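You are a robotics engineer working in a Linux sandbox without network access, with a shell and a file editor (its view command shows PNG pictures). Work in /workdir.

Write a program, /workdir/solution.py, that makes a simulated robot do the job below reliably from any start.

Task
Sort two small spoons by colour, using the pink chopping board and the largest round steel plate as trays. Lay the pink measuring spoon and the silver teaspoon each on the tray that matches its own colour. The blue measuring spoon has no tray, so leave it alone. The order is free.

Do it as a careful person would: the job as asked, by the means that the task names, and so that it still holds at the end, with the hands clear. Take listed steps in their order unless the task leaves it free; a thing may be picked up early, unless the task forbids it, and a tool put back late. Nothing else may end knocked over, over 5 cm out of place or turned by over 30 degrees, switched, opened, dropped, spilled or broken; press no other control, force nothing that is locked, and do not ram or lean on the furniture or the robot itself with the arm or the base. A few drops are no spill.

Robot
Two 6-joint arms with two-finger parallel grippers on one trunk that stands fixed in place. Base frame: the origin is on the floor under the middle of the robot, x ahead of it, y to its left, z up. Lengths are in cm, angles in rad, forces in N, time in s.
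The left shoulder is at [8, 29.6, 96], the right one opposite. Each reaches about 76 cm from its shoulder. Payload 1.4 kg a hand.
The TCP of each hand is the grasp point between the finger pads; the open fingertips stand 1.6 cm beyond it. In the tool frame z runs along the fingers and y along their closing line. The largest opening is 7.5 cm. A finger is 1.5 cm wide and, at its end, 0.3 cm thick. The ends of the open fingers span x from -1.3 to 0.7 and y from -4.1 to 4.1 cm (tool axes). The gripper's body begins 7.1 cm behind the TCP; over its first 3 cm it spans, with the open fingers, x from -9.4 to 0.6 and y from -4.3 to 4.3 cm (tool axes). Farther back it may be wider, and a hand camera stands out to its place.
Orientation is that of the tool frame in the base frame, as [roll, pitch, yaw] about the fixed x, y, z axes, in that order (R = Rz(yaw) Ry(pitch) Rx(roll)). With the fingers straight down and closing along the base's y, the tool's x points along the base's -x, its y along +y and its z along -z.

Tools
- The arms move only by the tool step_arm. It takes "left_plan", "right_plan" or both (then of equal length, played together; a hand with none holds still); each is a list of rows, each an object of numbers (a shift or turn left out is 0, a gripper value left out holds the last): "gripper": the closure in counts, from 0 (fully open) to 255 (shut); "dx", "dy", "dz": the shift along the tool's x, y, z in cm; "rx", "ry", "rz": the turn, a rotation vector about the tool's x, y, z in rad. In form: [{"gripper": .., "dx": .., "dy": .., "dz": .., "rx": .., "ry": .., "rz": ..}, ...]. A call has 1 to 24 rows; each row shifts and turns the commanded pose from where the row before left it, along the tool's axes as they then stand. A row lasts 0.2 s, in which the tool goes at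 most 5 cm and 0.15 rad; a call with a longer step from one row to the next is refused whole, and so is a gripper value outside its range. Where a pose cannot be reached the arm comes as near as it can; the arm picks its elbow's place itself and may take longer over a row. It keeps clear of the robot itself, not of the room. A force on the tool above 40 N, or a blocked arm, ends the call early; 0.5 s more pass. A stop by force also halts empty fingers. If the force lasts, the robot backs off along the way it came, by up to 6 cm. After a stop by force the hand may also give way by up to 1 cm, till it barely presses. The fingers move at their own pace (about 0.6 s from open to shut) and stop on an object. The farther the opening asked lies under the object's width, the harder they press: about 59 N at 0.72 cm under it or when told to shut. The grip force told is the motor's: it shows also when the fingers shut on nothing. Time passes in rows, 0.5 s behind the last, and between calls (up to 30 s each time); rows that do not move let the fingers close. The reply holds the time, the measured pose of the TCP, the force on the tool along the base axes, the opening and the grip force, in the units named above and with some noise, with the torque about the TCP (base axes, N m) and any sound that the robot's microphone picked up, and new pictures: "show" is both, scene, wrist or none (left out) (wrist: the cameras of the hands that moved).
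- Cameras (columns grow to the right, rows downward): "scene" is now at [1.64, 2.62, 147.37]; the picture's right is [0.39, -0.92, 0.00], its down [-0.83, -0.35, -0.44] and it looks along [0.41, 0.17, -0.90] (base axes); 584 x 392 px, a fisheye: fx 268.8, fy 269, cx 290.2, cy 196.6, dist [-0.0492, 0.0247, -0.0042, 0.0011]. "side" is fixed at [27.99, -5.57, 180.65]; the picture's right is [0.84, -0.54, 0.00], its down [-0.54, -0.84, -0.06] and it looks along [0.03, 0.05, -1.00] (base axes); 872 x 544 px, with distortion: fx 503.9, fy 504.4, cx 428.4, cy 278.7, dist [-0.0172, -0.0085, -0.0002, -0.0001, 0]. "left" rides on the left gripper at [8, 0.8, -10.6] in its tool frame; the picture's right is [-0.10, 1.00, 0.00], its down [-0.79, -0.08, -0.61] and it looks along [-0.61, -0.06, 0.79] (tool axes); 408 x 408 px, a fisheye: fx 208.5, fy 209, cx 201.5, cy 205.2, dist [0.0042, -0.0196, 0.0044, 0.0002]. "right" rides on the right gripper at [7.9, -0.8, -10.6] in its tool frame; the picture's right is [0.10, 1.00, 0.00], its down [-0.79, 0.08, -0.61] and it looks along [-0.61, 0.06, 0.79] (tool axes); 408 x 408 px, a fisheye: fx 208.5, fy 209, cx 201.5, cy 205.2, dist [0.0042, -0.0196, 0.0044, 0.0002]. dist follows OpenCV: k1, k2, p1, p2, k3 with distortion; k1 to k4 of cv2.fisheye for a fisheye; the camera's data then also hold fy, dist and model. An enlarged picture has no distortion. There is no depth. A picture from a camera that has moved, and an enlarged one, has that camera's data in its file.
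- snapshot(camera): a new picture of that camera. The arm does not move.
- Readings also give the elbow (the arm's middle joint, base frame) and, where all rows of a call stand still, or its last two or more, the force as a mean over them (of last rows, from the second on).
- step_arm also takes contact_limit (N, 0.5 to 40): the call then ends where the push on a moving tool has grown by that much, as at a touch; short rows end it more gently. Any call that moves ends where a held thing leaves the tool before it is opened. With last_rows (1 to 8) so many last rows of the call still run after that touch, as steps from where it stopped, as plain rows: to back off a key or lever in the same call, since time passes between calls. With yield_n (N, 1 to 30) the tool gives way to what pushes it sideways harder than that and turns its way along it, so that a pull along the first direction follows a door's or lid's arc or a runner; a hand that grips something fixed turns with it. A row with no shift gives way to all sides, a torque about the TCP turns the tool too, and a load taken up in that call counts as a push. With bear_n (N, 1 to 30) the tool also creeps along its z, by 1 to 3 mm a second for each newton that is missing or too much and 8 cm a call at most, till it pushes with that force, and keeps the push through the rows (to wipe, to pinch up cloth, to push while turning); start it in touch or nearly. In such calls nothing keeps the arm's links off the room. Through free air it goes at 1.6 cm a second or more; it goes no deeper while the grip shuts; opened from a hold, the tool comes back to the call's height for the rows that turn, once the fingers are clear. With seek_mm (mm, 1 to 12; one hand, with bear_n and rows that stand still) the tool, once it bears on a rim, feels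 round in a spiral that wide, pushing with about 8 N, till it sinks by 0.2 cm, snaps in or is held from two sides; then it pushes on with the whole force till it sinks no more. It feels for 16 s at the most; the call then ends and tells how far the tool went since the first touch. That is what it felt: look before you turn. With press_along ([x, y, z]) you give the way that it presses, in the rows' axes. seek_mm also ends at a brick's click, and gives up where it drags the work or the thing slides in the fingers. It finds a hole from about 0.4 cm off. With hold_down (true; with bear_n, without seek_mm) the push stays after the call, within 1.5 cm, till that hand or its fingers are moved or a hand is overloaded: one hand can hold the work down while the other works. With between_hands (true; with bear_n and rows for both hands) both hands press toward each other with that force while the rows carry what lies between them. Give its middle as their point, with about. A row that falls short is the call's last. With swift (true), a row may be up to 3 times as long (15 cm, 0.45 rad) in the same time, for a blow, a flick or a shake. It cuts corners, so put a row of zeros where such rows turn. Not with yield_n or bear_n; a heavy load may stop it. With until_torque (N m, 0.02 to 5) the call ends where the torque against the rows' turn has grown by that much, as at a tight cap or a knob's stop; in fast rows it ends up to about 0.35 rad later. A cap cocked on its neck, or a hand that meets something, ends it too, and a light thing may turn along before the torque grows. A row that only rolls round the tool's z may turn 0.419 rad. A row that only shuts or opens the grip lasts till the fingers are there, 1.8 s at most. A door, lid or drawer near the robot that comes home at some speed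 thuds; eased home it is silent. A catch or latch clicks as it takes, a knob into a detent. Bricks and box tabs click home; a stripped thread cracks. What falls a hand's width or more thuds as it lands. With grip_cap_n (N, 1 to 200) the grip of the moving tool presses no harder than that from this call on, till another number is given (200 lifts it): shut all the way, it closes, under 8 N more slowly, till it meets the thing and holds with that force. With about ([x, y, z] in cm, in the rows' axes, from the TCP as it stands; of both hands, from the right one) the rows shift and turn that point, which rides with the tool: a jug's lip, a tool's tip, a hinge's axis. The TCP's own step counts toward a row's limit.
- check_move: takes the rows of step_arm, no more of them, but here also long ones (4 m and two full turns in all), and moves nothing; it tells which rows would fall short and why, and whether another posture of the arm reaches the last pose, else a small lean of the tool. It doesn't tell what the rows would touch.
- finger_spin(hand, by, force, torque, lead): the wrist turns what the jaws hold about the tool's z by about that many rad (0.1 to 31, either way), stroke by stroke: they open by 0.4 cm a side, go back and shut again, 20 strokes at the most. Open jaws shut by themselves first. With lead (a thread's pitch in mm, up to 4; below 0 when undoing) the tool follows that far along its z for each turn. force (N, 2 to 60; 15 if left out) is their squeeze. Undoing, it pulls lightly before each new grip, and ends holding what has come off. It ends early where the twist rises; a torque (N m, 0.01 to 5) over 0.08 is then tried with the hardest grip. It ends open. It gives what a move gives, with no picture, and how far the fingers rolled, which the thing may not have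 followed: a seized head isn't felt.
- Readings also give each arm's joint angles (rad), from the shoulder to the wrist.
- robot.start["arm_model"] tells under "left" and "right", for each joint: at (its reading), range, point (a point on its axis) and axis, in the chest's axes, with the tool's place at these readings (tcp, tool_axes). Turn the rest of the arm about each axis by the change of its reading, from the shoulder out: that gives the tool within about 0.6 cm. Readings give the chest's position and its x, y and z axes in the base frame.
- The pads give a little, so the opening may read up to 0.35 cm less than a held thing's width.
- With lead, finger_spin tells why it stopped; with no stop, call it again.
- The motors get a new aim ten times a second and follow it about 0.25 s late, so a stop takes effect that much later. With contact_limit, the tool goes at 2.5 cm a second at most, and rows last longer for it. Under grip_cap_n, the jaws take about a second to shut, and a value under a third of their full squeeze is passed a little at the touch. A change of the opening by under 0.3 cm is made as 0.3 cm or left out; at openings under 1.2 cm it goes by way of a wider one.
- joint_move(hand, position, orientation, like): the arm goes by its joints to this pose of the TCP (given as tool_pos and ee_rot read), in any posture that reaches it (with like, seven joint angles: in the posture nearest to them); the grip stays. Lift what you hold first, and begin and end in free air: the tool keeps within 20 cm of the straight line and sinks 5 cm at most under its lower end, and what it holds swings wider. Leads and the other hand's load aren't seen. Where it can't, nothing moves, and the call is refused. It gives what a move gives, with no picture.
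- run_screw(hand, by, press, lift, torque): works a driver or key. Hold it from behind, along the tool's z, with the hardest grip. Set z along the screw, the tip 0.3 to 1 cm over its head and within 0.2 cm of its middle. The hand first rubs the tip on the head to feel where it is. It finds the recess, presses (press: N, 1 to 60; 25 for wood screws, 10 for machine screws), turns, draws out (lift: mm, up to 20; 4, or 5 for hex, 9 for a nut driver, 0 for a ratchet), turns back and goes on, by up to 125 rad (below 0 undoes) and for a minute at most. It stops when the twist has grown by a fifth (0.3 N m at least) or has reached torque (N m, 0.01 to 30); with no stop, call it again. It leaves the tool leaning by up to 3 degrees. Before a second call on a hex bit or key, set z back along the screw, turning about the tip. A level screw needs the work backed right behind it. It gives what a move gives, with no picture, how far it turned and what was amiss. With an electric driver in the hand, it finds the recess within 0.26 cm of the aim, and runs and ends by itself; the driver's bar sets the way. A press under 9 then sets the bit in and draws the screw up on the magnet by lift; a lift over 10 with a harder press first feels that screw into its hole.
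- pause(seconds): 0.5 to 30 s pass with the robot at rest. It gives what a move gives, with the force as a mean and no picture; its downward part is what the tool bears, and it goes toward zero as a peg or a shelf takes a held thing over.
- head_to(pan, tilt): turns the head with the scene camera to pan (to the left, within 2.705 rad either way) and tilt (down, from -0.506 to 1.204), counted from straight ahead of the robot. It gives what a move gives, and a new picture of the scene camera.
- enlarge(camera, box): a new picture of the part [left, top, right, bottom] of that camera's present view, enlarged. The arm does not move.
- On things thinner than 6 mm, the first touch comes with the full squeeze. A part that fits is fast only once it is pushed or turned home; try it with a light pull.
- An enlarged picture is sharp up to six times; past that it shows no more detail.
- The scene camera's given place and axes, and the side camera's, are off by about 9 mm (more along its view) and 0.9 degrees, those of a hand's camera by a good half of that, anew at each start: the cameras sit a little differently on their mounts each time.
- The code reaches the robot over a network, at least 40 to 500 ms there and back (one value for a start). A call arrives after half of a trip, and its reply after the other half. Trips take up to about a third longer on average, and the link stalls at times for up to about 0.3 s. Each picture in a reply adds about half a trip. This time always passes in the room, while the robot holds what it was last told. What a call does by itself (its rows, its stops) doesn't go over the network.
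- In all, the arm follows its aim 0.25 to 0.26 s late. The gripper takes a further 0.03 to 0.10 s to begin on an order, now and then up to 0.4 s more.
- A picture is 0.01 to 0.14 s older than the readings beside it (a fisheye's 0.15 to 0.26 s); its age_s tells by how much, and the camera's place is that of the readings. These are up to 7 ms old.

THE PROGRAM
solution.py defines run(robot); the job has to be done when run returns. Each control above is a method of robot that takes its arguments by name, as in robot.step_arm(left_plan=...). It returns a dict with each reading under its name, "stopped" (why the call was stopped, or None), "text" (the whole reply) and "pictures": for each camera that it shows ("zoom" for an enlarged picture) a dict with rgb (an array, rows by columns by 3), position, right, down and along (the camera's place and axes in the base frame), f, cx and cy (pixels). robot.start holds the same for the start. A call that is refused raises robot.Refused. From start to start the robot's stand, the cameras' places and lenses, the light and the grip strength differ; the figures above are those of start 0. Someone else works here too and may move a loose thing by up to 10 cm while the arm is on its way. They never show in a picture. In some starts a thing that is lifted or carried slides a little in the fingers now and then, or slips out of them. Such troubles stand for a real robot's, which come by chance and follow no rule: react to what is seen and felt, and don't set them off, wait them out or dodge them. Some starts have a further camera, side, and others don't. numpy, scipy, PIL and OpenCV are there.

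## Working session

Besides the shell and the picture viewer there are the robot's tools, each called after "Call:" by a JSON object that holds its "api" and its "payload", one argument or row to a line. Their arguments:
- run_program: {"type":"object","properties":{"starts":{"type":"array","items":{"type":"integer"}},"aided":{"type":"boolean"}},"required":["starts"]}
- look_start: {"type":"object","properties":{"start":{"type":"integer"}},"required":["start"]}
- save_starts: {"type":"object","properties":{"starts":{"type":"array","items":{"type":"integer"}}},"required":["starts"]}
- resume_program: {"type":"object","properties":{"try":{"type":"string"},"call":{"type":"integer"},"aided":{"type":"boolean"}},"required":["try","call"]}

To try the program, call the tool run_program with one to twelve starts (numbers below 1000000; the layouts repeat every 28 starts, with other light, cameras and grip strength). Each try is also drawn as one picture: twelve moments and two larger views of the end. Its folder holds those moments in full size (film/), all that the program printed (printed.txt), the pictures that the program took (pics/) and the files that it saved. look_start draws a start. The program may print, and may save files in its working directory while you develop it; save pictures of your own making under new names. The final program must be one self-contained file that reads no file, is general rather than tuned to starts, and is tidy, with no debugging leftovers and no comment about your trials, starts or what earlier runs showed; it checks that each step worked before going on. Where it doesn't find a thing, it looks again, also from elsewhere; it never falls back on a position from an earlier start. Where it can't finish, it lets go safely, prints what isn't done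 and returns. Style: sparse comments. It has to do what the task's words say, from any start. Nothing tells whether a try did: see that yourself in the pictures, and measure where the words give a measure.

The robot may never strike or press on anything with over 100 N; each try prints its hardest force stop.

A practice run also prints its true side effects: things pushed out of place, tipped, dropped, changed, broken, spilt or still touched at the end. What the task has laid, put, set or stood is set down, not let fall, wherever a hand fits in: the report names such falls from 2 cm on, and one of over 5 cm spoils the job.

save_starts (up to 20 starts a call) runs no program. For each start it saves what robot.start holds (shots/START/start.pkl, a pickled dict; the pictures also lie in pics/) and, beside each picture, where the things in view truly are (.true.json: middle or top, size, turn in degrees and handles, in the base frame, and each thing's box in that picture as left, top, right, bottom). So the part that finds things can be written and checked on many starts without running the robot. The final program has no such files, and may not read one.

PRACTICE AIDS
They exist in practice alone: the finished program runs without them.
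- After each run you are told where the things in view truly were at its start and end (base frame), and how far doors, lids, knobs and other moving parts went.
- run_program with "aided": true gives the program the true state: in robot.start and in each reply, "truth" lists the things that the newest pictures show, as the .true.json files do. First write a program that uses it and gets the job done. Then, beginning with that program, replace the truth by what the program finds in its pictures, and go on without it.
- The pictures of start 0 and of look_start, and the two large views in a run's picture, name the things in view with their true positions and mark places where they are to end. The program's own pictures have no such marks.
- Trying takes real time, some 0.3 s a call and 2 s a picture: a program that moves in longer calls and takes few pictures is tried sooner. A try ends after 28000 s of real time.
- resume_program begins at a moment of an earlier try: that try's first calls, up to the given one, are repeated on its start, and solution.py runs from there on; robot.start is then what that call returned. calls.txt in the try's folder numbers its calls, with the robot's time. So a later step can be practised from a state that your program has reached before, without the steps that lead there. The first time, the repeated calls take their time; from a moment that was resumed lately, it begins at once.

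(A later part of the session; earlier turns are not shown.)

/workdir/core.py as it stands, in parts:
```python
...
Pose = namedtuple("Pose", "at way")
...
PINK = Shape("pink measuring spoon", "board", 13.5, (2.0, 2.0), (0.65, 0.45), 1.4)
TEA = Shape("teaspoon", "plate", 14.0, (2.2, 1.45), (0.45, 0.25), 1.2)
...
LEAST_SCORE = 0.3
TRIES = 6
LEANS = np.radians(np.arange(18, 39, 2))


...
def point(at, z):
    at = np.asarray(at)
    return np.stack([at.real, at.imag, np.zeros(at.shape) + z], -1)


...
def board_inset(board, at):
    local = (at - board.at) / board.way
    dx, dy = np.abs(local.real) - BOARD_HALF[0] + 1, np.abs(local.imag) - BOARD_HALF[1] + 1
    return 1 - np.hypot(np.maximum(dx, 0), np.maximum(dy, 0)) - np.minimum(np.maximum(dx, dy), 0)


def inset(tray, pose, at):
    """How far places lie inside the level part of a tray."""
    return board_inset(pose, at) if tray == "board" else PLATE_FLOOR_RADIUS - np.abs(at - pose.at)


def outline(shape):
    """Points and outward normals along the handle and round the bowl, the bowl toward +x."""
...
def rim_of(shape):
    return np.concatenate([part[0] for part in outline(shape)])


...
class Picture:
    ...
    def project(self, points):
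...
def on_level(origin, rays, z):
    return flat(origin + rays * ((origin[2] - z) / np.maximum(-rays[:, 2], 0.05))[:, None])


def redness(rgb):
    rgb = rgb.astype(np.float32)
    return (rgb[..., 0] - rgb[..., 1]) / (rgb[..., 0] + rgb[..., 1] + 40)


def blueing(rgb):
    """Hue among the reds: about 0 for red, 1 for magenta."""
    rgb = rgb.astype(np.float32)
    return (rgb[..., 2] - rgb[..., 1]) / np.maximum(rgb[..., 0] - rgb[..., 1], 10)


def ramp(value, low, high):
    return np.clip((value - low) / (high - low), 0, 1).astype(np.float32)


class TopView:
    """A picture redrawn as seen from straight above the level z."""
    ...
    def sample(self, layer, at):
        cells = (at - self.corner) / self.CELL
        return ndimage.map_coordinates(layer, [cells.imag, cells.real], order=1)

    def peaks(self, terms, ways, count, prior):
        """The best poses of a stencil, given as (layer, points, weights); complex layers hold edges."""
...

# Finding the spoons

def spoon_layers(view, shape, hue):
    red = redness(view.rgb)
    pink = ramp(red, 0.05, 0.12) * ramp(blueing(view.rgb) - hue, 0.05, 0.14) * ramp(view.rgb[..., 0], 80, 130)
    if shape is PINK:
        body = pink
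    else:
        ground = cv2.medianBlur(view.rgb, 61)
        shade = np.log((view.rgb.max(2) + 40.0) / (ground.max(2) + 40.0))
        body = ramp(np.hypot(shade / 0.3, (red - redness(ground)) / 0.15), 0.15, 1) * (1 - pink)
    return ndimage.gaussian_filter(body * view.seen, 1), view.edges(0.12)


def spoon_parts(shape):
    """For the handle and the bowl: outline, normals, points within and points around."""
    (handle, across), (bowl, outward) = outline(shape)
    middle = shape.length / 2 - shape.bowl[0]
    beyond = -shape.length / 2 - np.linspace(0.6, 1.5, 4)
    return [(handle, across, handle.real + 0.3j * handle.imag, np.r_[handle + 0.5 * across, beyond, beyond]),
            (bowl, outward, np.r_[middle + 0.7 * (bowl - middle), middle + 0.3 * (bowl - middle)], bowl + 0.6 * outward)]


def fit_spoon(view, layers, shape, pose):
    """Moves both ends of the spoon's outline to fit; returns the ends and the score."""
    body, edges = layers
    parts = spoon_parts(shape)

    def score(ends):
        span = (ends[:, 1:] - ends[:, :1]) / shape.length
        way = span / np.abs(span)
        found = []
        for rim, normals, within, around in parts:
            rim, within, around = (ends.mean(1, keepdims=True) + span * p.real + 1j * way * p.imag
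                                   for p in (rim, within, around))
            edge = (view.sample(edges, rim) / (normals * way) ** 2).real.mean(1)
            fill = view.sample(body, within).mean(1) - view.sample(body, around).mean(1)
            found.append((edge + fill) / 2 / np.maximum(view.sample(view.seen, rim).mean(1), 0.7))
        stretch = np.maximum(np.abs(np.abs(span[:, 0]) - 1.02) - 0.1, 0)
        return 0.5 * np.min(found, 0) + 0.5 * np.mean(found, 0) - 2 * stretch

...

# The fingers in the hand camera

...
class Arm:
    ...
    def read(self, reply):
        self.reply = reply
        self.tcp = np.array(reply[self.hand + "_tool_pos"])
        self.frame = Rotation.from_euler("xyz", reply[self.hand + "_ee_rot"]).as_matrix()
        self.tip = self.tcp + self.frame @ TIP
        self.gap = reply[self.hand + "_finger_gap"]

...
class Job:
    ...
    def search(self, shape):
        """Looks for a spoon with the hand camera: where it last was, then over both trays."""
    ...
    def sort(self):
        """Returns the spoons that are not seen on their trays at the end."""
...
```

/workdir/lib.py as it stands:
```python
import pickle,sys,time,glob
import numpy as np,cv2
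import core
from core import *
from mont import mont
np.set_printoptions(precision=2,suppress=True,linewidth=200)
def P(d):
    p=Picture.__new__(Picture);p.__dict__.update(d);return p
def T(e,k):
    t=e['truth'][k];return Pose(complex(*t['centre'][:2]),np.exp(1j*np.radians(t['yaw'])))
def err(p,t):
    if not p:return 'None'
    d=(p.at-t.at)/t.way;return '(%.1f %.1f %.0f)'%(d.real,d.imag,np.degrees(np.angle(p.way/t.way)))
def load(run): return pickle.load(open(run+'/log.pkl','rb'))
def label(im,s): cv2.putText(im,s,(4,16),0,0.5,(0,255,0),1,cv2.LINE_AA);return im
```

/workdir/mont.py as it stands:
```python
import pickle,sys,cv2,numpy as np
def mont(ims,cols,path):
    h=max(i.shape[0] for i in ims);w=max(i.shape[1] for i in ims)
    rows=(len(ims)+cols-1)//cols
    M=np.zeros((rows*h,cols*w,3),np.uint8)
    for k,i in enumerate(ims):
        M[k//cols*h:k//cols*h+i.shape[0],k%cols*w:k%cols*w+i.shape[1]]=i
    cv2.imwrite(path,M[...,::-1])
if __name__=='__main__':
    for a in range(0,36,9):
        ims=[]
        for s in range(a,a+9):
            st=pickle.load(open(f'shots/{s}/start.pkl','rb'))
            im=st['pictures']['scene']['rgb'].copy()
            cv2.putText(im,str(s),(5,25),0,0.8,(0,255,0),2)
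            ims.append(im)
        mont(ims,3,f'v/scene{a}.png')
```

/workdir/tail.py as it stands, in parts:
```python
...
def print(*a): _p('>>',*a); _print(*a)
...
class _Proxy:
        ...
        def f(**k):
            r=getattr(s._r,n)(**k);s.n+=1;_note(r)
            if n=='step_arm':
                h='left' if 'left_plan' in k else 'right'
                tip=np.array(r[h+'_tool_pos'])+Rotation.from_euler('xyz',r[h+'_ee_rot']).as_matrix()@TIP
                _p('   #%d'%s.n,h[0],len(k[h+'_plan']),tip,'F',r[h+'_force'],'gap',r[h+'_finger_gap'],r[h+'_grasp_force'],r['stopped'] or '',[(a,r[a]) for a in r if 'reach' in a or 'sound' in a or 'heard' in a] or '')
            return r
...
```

View /workdir/v/a.png

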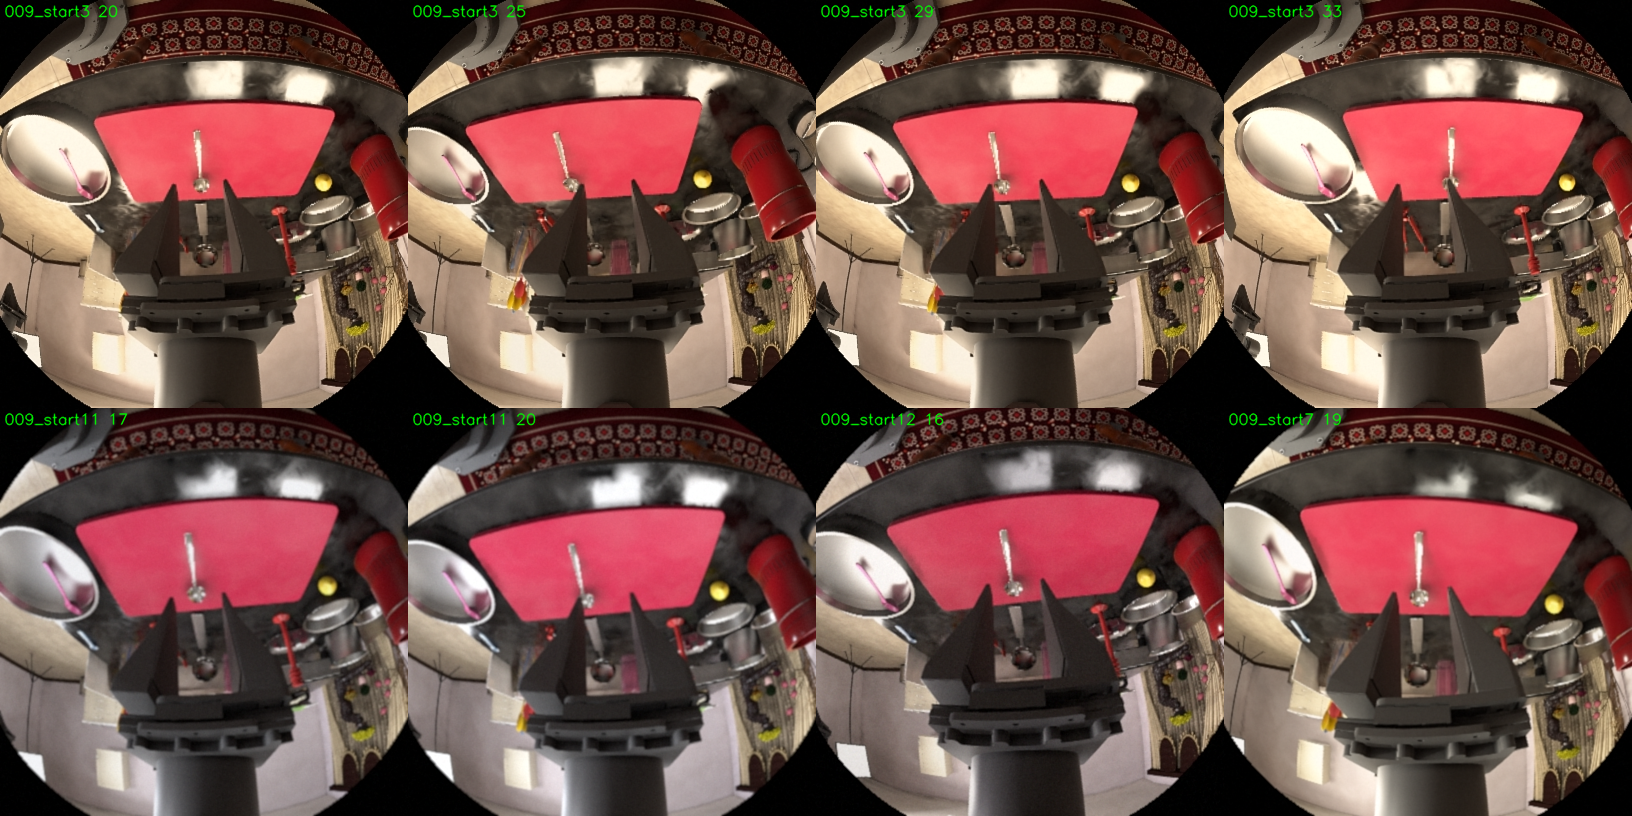

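```bash
cd /workdir && python - <<'E'
s=open('core.py').read()
a=s.index("# Finding the spoons");b=s.index("# The fingers in the hand camera")
new='''# Finding the spoons

def spoon_layers(view, shape, hue):
    """Per cell: how much it looks like the spoon's body, the edges, and how busy the picture is."""
    red = redness(view.rgb)
    pink = ramp(red, 0.05, 0.12) * ramp(blueing(view.rgb) - hue, 0.05, 0.14) * ramp(view.rgb[..., 0], 80, 130)
    edges = view.edges(0.12)
    if shape is PINK:
        return ndimage.gaussian_filter(pink * view.seen, 1), edges, np.zeros_like(pink)
    nearest = ndimage.distance_transform_edt(view.seen == 0, return_distances=False, return_indices=True)
    ground = cv2.medianBlur(view.rgb[tuple(nearest)], 51)
    shade = np.log((view.rgb.max(2) + 40.0) / (ground.max(2) + 40.0))
    contrast = ramp(np.hypot(shade / 0.3, (red - redness(ground)) / 0.15), 0.15, 1)
    steel = view.seen * (1 - cv2.dilate(cv2.blur(pink, (5, 5)), np.ones((7, 7))))
    body = np.maximum(contrast, ramp(np.abs(edges), 0.1, 0.5)) * (1 - ramp(red, 0.2, 0.32))
    return ndimage.gaussian_filter(body * steel, 1), edges * steel, np.abs(edges) * steel


def spoon_parts(shape):
    """For the tail, the handle and the bowl: outline, normals, points within, around and farther out."""
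    (handle, across), (bowl, outward) = outline(shape)
    end, middle = -shape.length / 2, shape.length / 2 - shape.bowl[0]
    backward = -np.exp(1j * np.linspace(-1.2, 1.2, 7))
    tail = end + shape.handle[0] * (1 + backward)
    parts = [(tail, backward, end + np.array([0.3, 0.6, 0.9 + 0j])),
             (handle, across, handle.real + 0.3j * handle.imag),
             (bowl, outward, np.r_[middle + 0.7 * (bowl - middle), middle + 0.3 * (bowl - middle)])]
    return [(rim, normals, within, rim + 0.6 * normals, rim + 1.3 * normals) for rim, normals, within in parts]


def part_scores(view, layers, shape, ends):
    """For each pair of ends: how well each part matches, and how well it can be seen."""
    body, edges, busy = layers
    span = (ends[:, 1:] - ends[:, :1]) / shape.length
    way = span / np.abs(span)
    scores, weights = [], []
    for rim, normals, *areas in spoon_parts(shape):
        rim, within, around, beyond = (ends.mean(1, keepdims=True) + span * p.real + 1j * way * p.imag
                                       for p in (rim, *areas))
        edge = (view.sample(edges, rim) / (normals * way) ** 2).real.mean(1)
        fill = view.sample(body, within).mean(1) - view.sample(body, around).mean(1)
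        seen = view.sample(view.seen, rim).mean(1)
        scores.append(((edge + fill) / 2 - BUSY * view.sample(busy, beyond).mean(1)) / np.maximum(seen, 0.7))
        weights.append(seen * view.sample(view.sharpness, rim).mean(1) ** 2 + 1e-6)
    return np.array(scores), np.array(weights)


def fit_spoon(view, layers, shape, pose):
    """Moves both ends of the spoon's outline to fit; returns them with the parts' scores and weights."""
    grid = (np.arange(-1, 2) + 1j * np.arange(-1, 2)[:, None]).ravel()
    moves = np.stack(np.meshgrid(grid, grid), -1).reshape(-1, 2) * pose.way
    ends = pose.at + pose.way * shape.length * np.array([-0.5, 0.5])
    for step in (0.6, 0.6, 0.3, 0.3, 0.15, 0.15, 0.07):
        options = ends + step * moves
        scores, weights = part_scores(view, layers, shape, options)
        stretch = np.maximum(np.abs(np.abs(options[:, 1] - options[:, 0]) / shape.length - 1.02) - 0.08, 0)
        best = np.argmax(np.average(scores, 0, np.sqrt(weights)) - 2 * stretch)
        ends = options[best]
    return ends, scores[:, best], weights[:, best]


def spoon_candidates(picture, shape, hue, near, reach, ways, floor_at, prior):
    """Poses that the spoon may have within `reach`, each with its parts' scores and weights."""
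    z = floor_at(near) + shape.rise / 2
    view = TopView(picture, near, reach + shape.length / 2 + 2, z)
    view.seen *= view.sharpness > 0.13
    layers = spoon_layers(view, shape, hue)
    body, edges, busy = (ndimage.gaussian_filter(layer, 1.5) for layer in layers)
    rim, normals, within, around, beyond = zip(*spoon_parts(shape))

    def stencil(groups, factors):
        return np.concatenate(groups), np.concatenate([np.full(len(g), f / len(g)) for g, f in zip(groups, factors)])

    terms = [(body, *stencil(within + around, [1] * 3 + [-1] * 3)), (busy, *stencil(beyond, [-2 * BUSY] * 3)),
             (edges, *stencil(rim, [normal ** 2 for normal in normals]))]
    for pose, _ in view.peaks(terms, ways, 8, lambda at: 6 * prior(at) - 9 * (np.abs(at - near) > reach)):
        ends, scores, weights = fit_spoon(view, layers, shape, pose)
        rays = point(ends, z) - picture.position
        tail, head = on_level(picture.position, rays / np.linalg.norm(rays, axis=1, keepdims=True),
                              floor_at(ends.mean()) + np.array([0.25, shape.rise]))
        way = (head - tail) / abs(head - tail)
        at = np.average([tail + way * shape.length / 2, head - way * shape.length / 2], weights=weights[::2])
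        yield Pose(at, way), scores, weights


'''
s=s[:a]+new+s[b:]
s=s.replace("TRIES = 6\n","TRIES = 6\nBUSY = 0.7\n")
open('core.py','w').write(s)
E
cat > mkdata.py <<'E'
import glob,pickle,sys,os,numpy as np
os.makedirs('data',exist_ok=True)
for d in sorted(glob.glob('runs/0*')):
    n=d.split('/')[1]
    if int(n[:3])<8 or os.path.exists('data/'+n+'.pkl') or not os.path.exists(d+'/log.pkl'):continue
    L=[e for e in pickle.load(open(d+'/log.pkl','rb')) if e['kind']=='spoon' and e['k'] in e['truth']]
    out=[];seen=set()
    for e in L:
        t=e['truth'][e['k']]
        key=(e['k'],e['pic']['fisheye'] is None,tuple(np.round(np.array(t['centre'])/1.5)),tuple(np.round(e['pic']['position']/1.5)))
        if key in seen:continue
        seen.add(key);out.append(e)
    pickle.dump(out,open('data/'+n+'.pkl','wb'));print(n,len(L),len(out))
E
python mkdata.py
cat > ev2.py <<'E'
from lib import *
from multiprocessing import Pool
cv2.setNumThreads(1)
def setup(e):
    p=P(e['pic']);sh=PINK if e['k']=='pink' else TEA
    tr={n:Pose(*v) for n,v in e['trays'].items()}
    fl=lambda at:e['floor']+(1.2 if board_inset(tr['board'],at)>0 else 0.4 if abs(at-tr['plate'].at)<12.4 else 0)
    def prior(at):
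        d=-np.max([inset(k,v,at) for k,v in tr.items()],0)
        return -0.06*np.maximum(d-4,0)
    return p,sh,fl,prior
def one(f):
    R=[]
    for e in pickle.load(open(f,'rb')):
        if KS and e['k'] not in KS:continue
        p,sh,fl,prior=setup(e);t=T(e,e['k']);zoom=p.fisheye is None
        near=e['near'] if zoom or abs(e['near']-t.at)<11 else t.at+3
        C=list(spoon_candidates(p,sh,e['hue'],near,30 if zoom else 11.5,np.exp(2j*np.pi*np.arange(72)/72),fl,prior))
        R.append(dict(f=f[5:-4],t=e['t'],k=e['k'],zoom=zoom,h=e['tip'][2]-fl(t.at),truth=t,on='board' if e['truth'][e['k']]['centre'][2]>77.6 else 'plate',C=[(c,s,w,prior(c.at)) for c,s,w in C]))
    return R
KS=sys.argv[1].split(',') if len(sys.argv)>1 else None
if __name__=='__main__':
    fs=sorted(glob.glob('data/%s*.pkl'%(sys.argv[2] if len(sys.argv)>2 else '')))
    with Pool(2) as pool:R=sum(pool.map(one,fs,1),[])
    pickle.dump(R,open('ev2.pkl','wb'))
E
cat > ev3.py <<'E'
from lib import *
R=pickle.load(open('ev2.pkl','rb'))
def sc(s,w):return 0.5*s.mean()+0.5*s[1:].min()
G={}
for r in R:
    t=r['truth'];tr=[];fa=[]
    for c,s,w,pr in r['C']:
        d=(c.at-t.at)/t.way
        if abs(d.real)<4 and abs(d.imag)<2.5 and abs(c.way-t.way)<0.2: tr.append((sc(s,w)+pr,c,s,w))
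        else: fa.append((sc(s,w)+pr,c,s,w))
    bt=max(tr,key=lambda x:x[0]) if tr else (-1,None,None,None);bf=max(fa,key=lambda x:x[0]) if fa else (-1,None,None,None)
    off=[x for x in fa if abs(((x[1].at-t.at)/t.way).imag)>2.5 or abs(x[1].at-t.at)>9]
    g=(r['k'],r['on'],'zoom' if r['zoom'] else 'high' if r['h']>5 else 'low')
    G.setdefault(g,[]).append((bt[0],bf[0],max([x[0] for x in off],default=-1)))
    if bt[0]<bf[0]+0.1 or bt[0]<0.25: print(r['f'],'%.0f'%r['t'],g,'true %.2f'%bt[0],err(bt[1],t),bt[2],'false %.2f'%bf[0],err(bf[1],t),bf[2])
for g,v in sorted(G.items()):
    v=np.array(v);print(g,len(v),'true',np.percentile(v[:,0],[0,10,50]),'false',np.percentile(v[:,1],[50,90,100]),'elsewhere',np.percentile(v[:,2],[50,90,100]))
E
time python ev2.py && python ev3.py
```

```text
008_start0 69 25
008_start1 29 27
008_start2 100 40
009_start10 12 11
009_start11 28 21
009_start12 14 13
009_start13 12 10
009_start2 12 11
009_start3 14 13
009_start4 13 12
009_start5 12 11
009_start6 12 10
009_start7 12 11
009_start8 13 12
009_start9 12 11
008_start0 521 ('tea', 'plate', 'high') true 0.19 (-1.0 0.3 -7) [0.49 0.46 0.04] false 0.36 (-0.7 0.5 171) [0.66 0.28 0.39]
008_start0 524 ('tea', 'plate', 'high') true -1.00 None None false 0.40 (6.6 10.2 140) [0.76 0.46 0.3 ]
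008_start2 39 ('pink', 'plate', 'low') true 0.41 (1.3 -1.2 -2) [0.81 0.92 0.19] false 0.66 (4.0 -1.4 -5) [0.32 0.88 0.68]
008_start2 97 ('tea', 'board', 'high') true 0.33 (1.1 -0.8 -4) [0.   0.33 0.63] false 0.24 (11.9 0.4 94) [0.14 0.21 0.46]
008_start2 126 ('tea', 'board', 'high') true 0.22 (0.5 -0.3 -7) [0.73 0.51 0.02] false 0.44 (-0.6 -0.2 166) [0.57 0.4  0.48]
008_start2 142 ('tea', 'board', 'high') true 0.15 (0.8 -0.2 -3) [0.54 0.38 0.  ] false 0.16 (-5.8 0.8 166) [ 0.65  0.34 -0.01]
008_start2 194 ('tea', 'board', 'high') true 0.14 (0.6 1.0 6) [0.51 0.05 0.1 ] false 0.12 (-4.0 0.5 161) [ 0.61  0.37 -0.06]
008_start2 250 ('tea', 'board', 'high') true 0.28 (1.2 -0.5 -7) [0.   0.26 0.64] false 0.28 (12.0 -1.0 94) [0.17 0.26 0.5 ]
008_start2 253 ('tea', 'board', 'high') true 0.42 (1.0 -0.5 2) [0.   0.53 0.49] false 0.38 (2.2 -0.3 -172) [0.71 0.35 0.31]
008_start2 318 ('tea', 'board', 'high') true 0.15 (0.3 -0.3 -7) [0.54 0.39 0.  ] false 0.17 (-4.9 0.7 163) [ 0.67  0.36 -0.01]
008_start2 335 ('tea', 'board', 'high') true -1.00 None None false 0.10 (1.3 -4.2 -158) [ 0.52  0.13 -0.01]
008_start2 338 ('tea', 'board', 'high') true -1.00 None None false 0.06 (11.7 -2.6 96) [0.21 0.15 0.  ]
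008_start2 342 ('tea', 'board', 'high') true -1.00 None None false 0.36 (11.8 6.9 -90) [0.54 0.32 0.36]
008_start2 480 ('tea', 'board', 'high') true 0.12 (1.3 -0.8 -9) [ 0.65  0.54 -0.11] false 0.37 (0.2 -0.4 163) [0.   0.44 0.48]
009_start11 27 ('tea', 'board', 'low') true 0.13 (1.0 -0.1 2) [ 0.77  0.79 -0.19] false 0.29 (-15.1 -2.7 -96) [0.51 0.73 0.13]
009_start11 59 ('tea', 'board', 'low') true 0.43 (0.8 -0.2 1) [0.8  0.84 0.23] false 0.40 (9.7 -11.0 90) [0.64 0.49 0.32]
009_start11 79 ('tea', 'board', 'low') true 0.25 (1.2 -0.2 -0) [ 0.78  0.81 -0.02] false 0.27 (-1.7 -0.3 -179) [0.66 0.75 0.06]
009_start2 108 ('pink', 'plate', 'low') true 0.35 (1.1 -1.2 -1) [0.84 0.84 0.1 ] false 0.59 (4.7 -1.5 -4) [0.34 0.81 0.6 ]
('pink', 'board', 'high') 1 true [0.67 0.67 0.67] false [0.3 0.3 0.3] elsewhere [0.22 0.22 0.22]
('pink', 'board', 'low') 2 true [0.51 0.52 0.55] false [0.24 0.25 0.25] elsewhere [0.23 0.23 0.23]
('pink', 'board', 'zoom') 18 true [0.67 0.67 0.7 ] false [0.23 0.27 0.31] elsewhere [0.18 0.24 0.29]
('pink', 'plate', 'high') 16 true [0.51 0.57 0.64] false [0.24 0.33 0.33] elsewhere [0.21 0.23 0.27]
('pink', 'plate', 'low') 32 true [0.35 0.55 0.61] false [0.24 0.38 0.66] elsewhere [0.22 0.25 0.28]
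('pink', 'plate', 'zoom') 22 true [0.51 0.58 0.65] false [0.24 0.26 0.28] elsewhere [0.24 0.26 0.28]
('tea', 'board', 'high') 56 true [-1.    0.15  0.74] false [0.31 0.39 0.47] elsewhere [0.3  0.38 0.47]
('tea', 'board', 'low') 51 true [0.13 0.49 0.67] false [0.29 0.34 0.5 ] elsewhere [0.28 0.34 0.5 ]
('tea', 'board', 'zoom') 19 true [0.42 0.48 0.65] false [0.24 0.27 0.27] elsewhere [0.24 0.27 0.27]
('tea', 'plate', 'high') 3 true [-1.   -0.76  0.19] false [0.36 0.39 0.4 ] elsewhere [0.29 0.38 0.4 ]
('tea', 'plate', 'zoom') 18 true [0.41 0.44 0.54] false [0.25 0.27 0.28] elsewhere [0.25 0.27 0.28]
real	2m42.445s
user	5m8.971s
sys	0m2.255s
```

```bash
cd /workdir && cat > ev4.py <<'E'
from lib import *
from ev2 import setup
R=pickle.load(open('ev2.pkl','rb'))
def sc(s,w):return 0.5*s.mean()+0.5*s[1:].min()
F=[]
for r in R:
    t=r['truth']
    for c,s,w,pr in r['C']:
        d=(c.at-t.at)/t.way
        if (abs(d.imag)>2.5 or abs(d)>9) and (r['zoom'] or r['h']>5): F.append((sc(s,w)+pr,r,c,s,w))
F.sort(key=lambda x:-x[0]);ims=[]
for v,r,c,s,w in F[:40:3][:12]:
    e=[e for e in pickle.load(open('data/%s.pkl'%r['f'],'rb')) if e['t']==r['t'] and e['k']==r['k']][0]
    p,sh,fl,_=setup(e);im=p.rgb.copy()
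    for q in p.project(point(c.at+c.way*rim_of(sh),fl(c.at)+.6)):cv2.circle(im,tuple(np.round(q).astype(int)),1,(0,255,0),-1)
    print(r['f'],r['t'],r['k'],'%.2f'%v,err(c,r['truth']),s,w)
    ims.append(label(cv2.resize(im,(408,408)),'%.2f'%v))
mont(ims,4,'v/a.png')
E
python ev4.py
```

```text
008_start1 134.6 tea 0.47 (-6.0 -10.3 -174) [0.2  0.52 0.53] [0.23 0.34 0.34]
008_start0 524.1 tea 0.40 (6.6 10.2 140) [0.76 0.46 0.3 ] [0.09 0.25 0.58]
008_start0 176.4 tea 0.39 (12.6 3.7 92) [0.65 0.38 0.32] [0.06 0.05 0.05]
008_start0 117.8 tea 0.37 (12.6 3.8 92) [0.7  0.41 0.28] [0.06 0.05 0.05]
008_start1 134.6 tea 0.36 (-0.3 -9.5 172) [-0.01  0.55  0.41] [0.13 0.21 0.43]
008_start2 266.2 tea 0.35 (14.0 3.3 92) [0.65 0.29 0.29] [0.04 0.05 0.05]
009_start4 24.5 tea 0.35 (13.0 -3.6 -94) [0.69 0.37 0.25] [0.04 0.04 0.04]
008_start2 252.6 tea 0.33 (11.7 8.2 -89) [0.55 0.26 0.37] [0.01 0.02 0.04]
008_start1 85.9 tea 0.32 (13.1 3.6 93) [0.73 0.37 0.21] [0.05 0.06 0.05]
008_start2 499.8 tea 0.32 (11.8 -1.8 96) [0.22 0.34 0.35] [0.06 0.05 0.03]
008_start2 100.5 tea 0.31 (14.0 -4.8 -91) [0.62 0.25 0.27] [0.05 0.06 0.05]
008_start2 131.9 tea 0.31 (14.5 3.5 92) [0.67 0.29 0.23] [0.04 0.04 0.03]
```

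View /workdir/v/a.png

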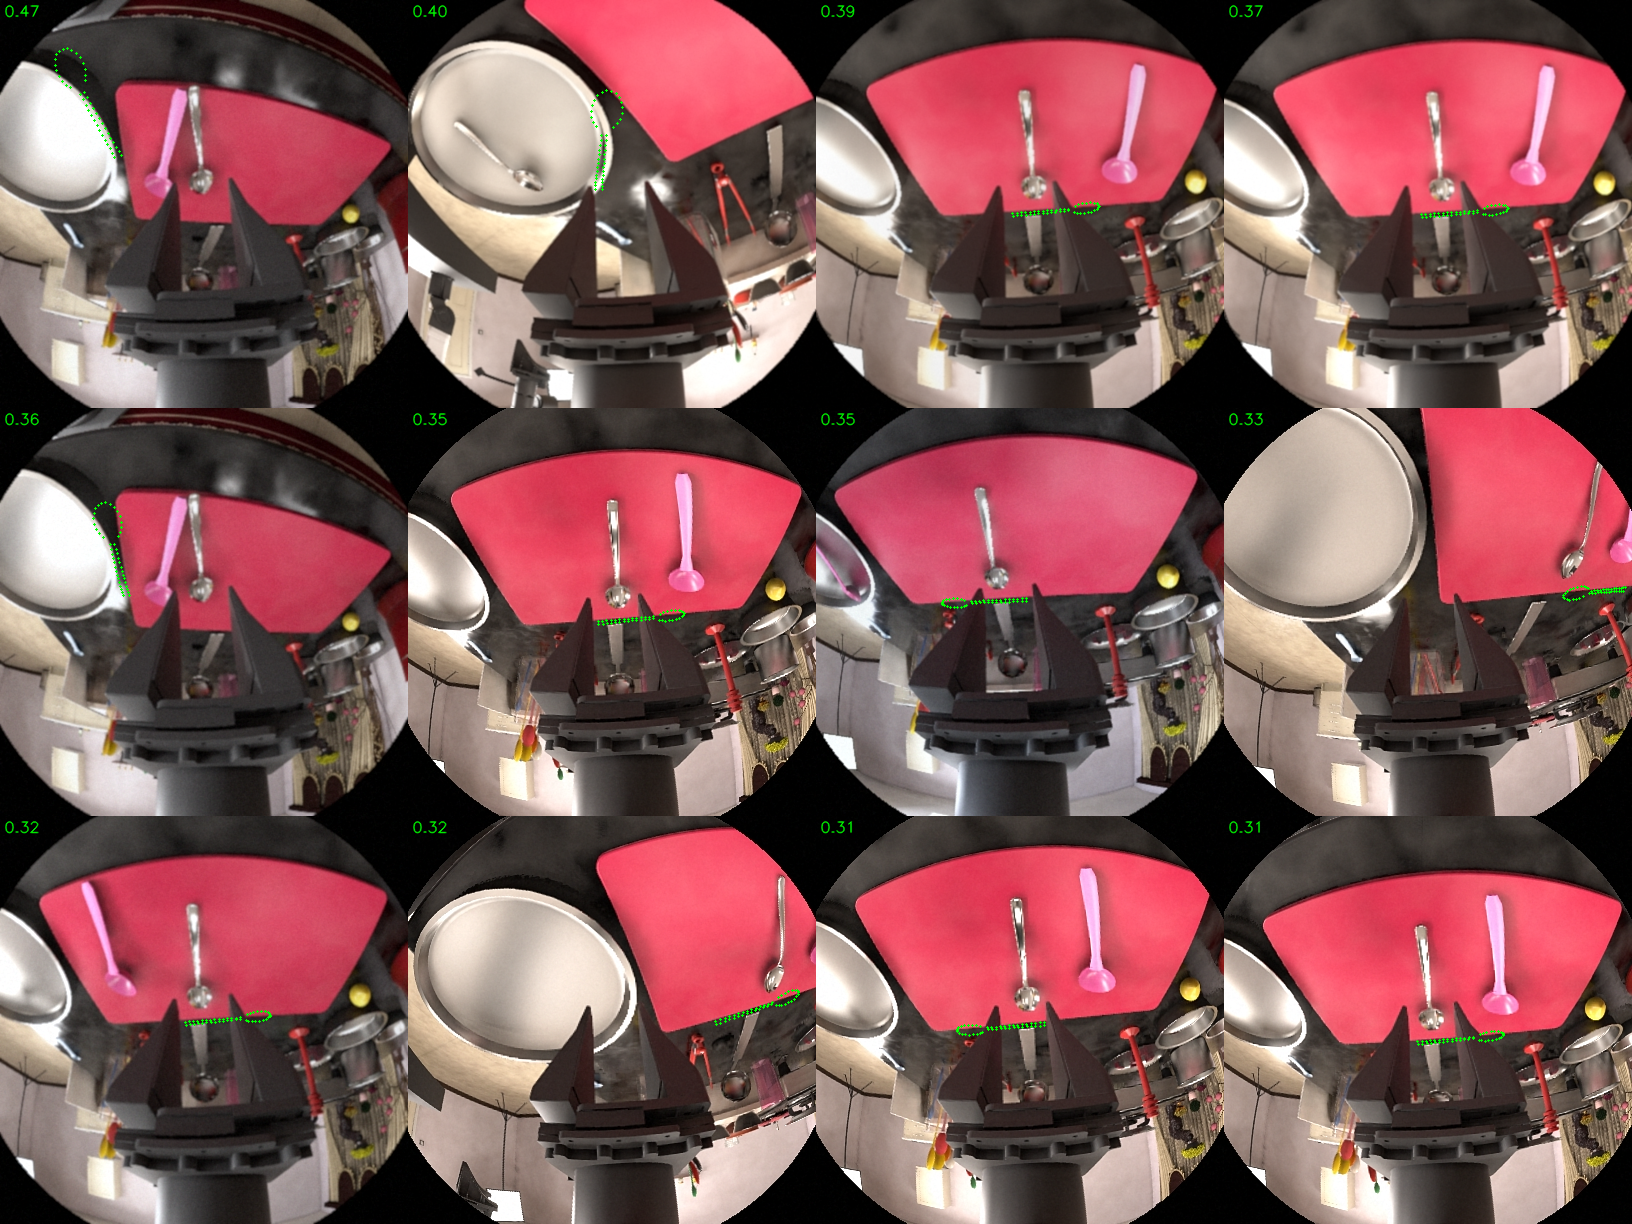

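```bash
cd /workdir && cat > an25.py <<'E'
import re,glob,numpy as np,sys
for d in sorted(glob.glob('runs/%s_*'%sys.argv[1])):
    L=open(d+'/trace.txt').read().split('\n')
    for i,l in enumerate(L):
        if 'CARRY' in l:
            z=[]
            for k in L[i+1:]:
                m=re.search(r'#\d+ l (\d+) \[ *([-0-9.]+) +([-0-9.]+) +([-0-9.]+) *\]',k)
                if m:z.append(m.group(4)[:4])
                elif 'TRUTH' not in k:break
            print(d[5:],' '.join(z))
E
python an25.py 009
```

```text
009_start10 79.3 81.5 79.5 80.6 80.8 80.8 80.8 80.6 81.0 80.7 80.8
009_start10 81.4 81.4
009_start10 79.4 81.3 81.3 81.9 82.1 81.9 81.8 81.4 81.0 81.2
009_start11 79.1 80.4 78.9 79.9 80.3 80.2 80.2 80.4 80.2 80.2 80.2 80.2
009_start11 79.4 80.2 81.0 81.1 81.2 81.6 81.1 80.8 80.6 80.6 80.7
009_start12 78.2 80.2 80.7 80.7 80.3 80.3 80.5 80.4 80.4
009_start12 81.1 81.0
009_start12 78.5 80.6 81.3 82.0 81.7 81.3 81.0 81.0
009_start13 78.5 80.2 80.7 80.7 80.7 80.6 80.3 80.5 80.4 80.4 80.4
009_start13 79.4 81.2 81.5 81.4 82.0 81.8 81.4 81.4 81.4 81.2 81.2
009_start2 78.6 80.0 80.8 80.6 80.6 80.6 80.4 80.4 80.5 80.4 80.4
009_start2 79.2 80.8 81.3 81.2 81.4 81.8 81.3 81.3 81.2 81.1 81.1
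009_start3 78.0 80.1 80.5 80.2 80.4 80.2 80.1 80.2 80.2 80.1 80.1
009_start3 80.5 80.3 80.3
009_start3 79.2 80.6 81.0 80.7 80.7 81.4 81.0 80.8 80.7 80.6 80.6
009_start3 80.7 80.7
009_start4 78.2 80.5 79.4 80.8 80.7 80.6 80.5 80.3 80.2 80.4 80.4
009_start4 79.3 81.0 81.1 81.9 81.9 81.5 81.4 81.6 81.8
009_start5 79.4 80.5 79.5 80.5 80.3 80.2 80.4 80.3 80.2 80.2 80.2 80.2
009_start5 80.3 80.2
009_start5 78.9 80.6 81. 81.4 81.7 81.4 81.0 80.9 80.9 80.9
009_start5 79.6 79.6
009_start6 78.2 80.2 80.7 80.3 80.4 80.2 80.2 80.1 80.3 80.2 80.2
009_start6 79.4 80.7 80.8 81.1 81.3 81. 80.9 80.9 80.8 80.8
009_start7 79.2 80.7 79.7 80.6 80.7 80.7 80.5 80.7 80.7 80.3 80.3
009_start7 79.0 81.0 81.4 82.0 82.1 81.8 81.5 81.4 81.3 81.3
009_start8 78.6 80.7 81.1 80.8 80.8 80.8 80.8 80.7 80.7 80.8 80.8
009_start8 81.6 81.6
009_start8 79.3 81.2 81.6 81.8 82.2 81.8 81.5 81.4 81.4 80.8 81.0
009_start9 78.7 80.5 80.9 80.8 80.7 80.7 80.7 80.6 80.6 80.6 80.6
009_start9 79.7 81.3 81.4 81.7 82.1 81.8 81.5 81.4 81.4 81.3 81.4
```

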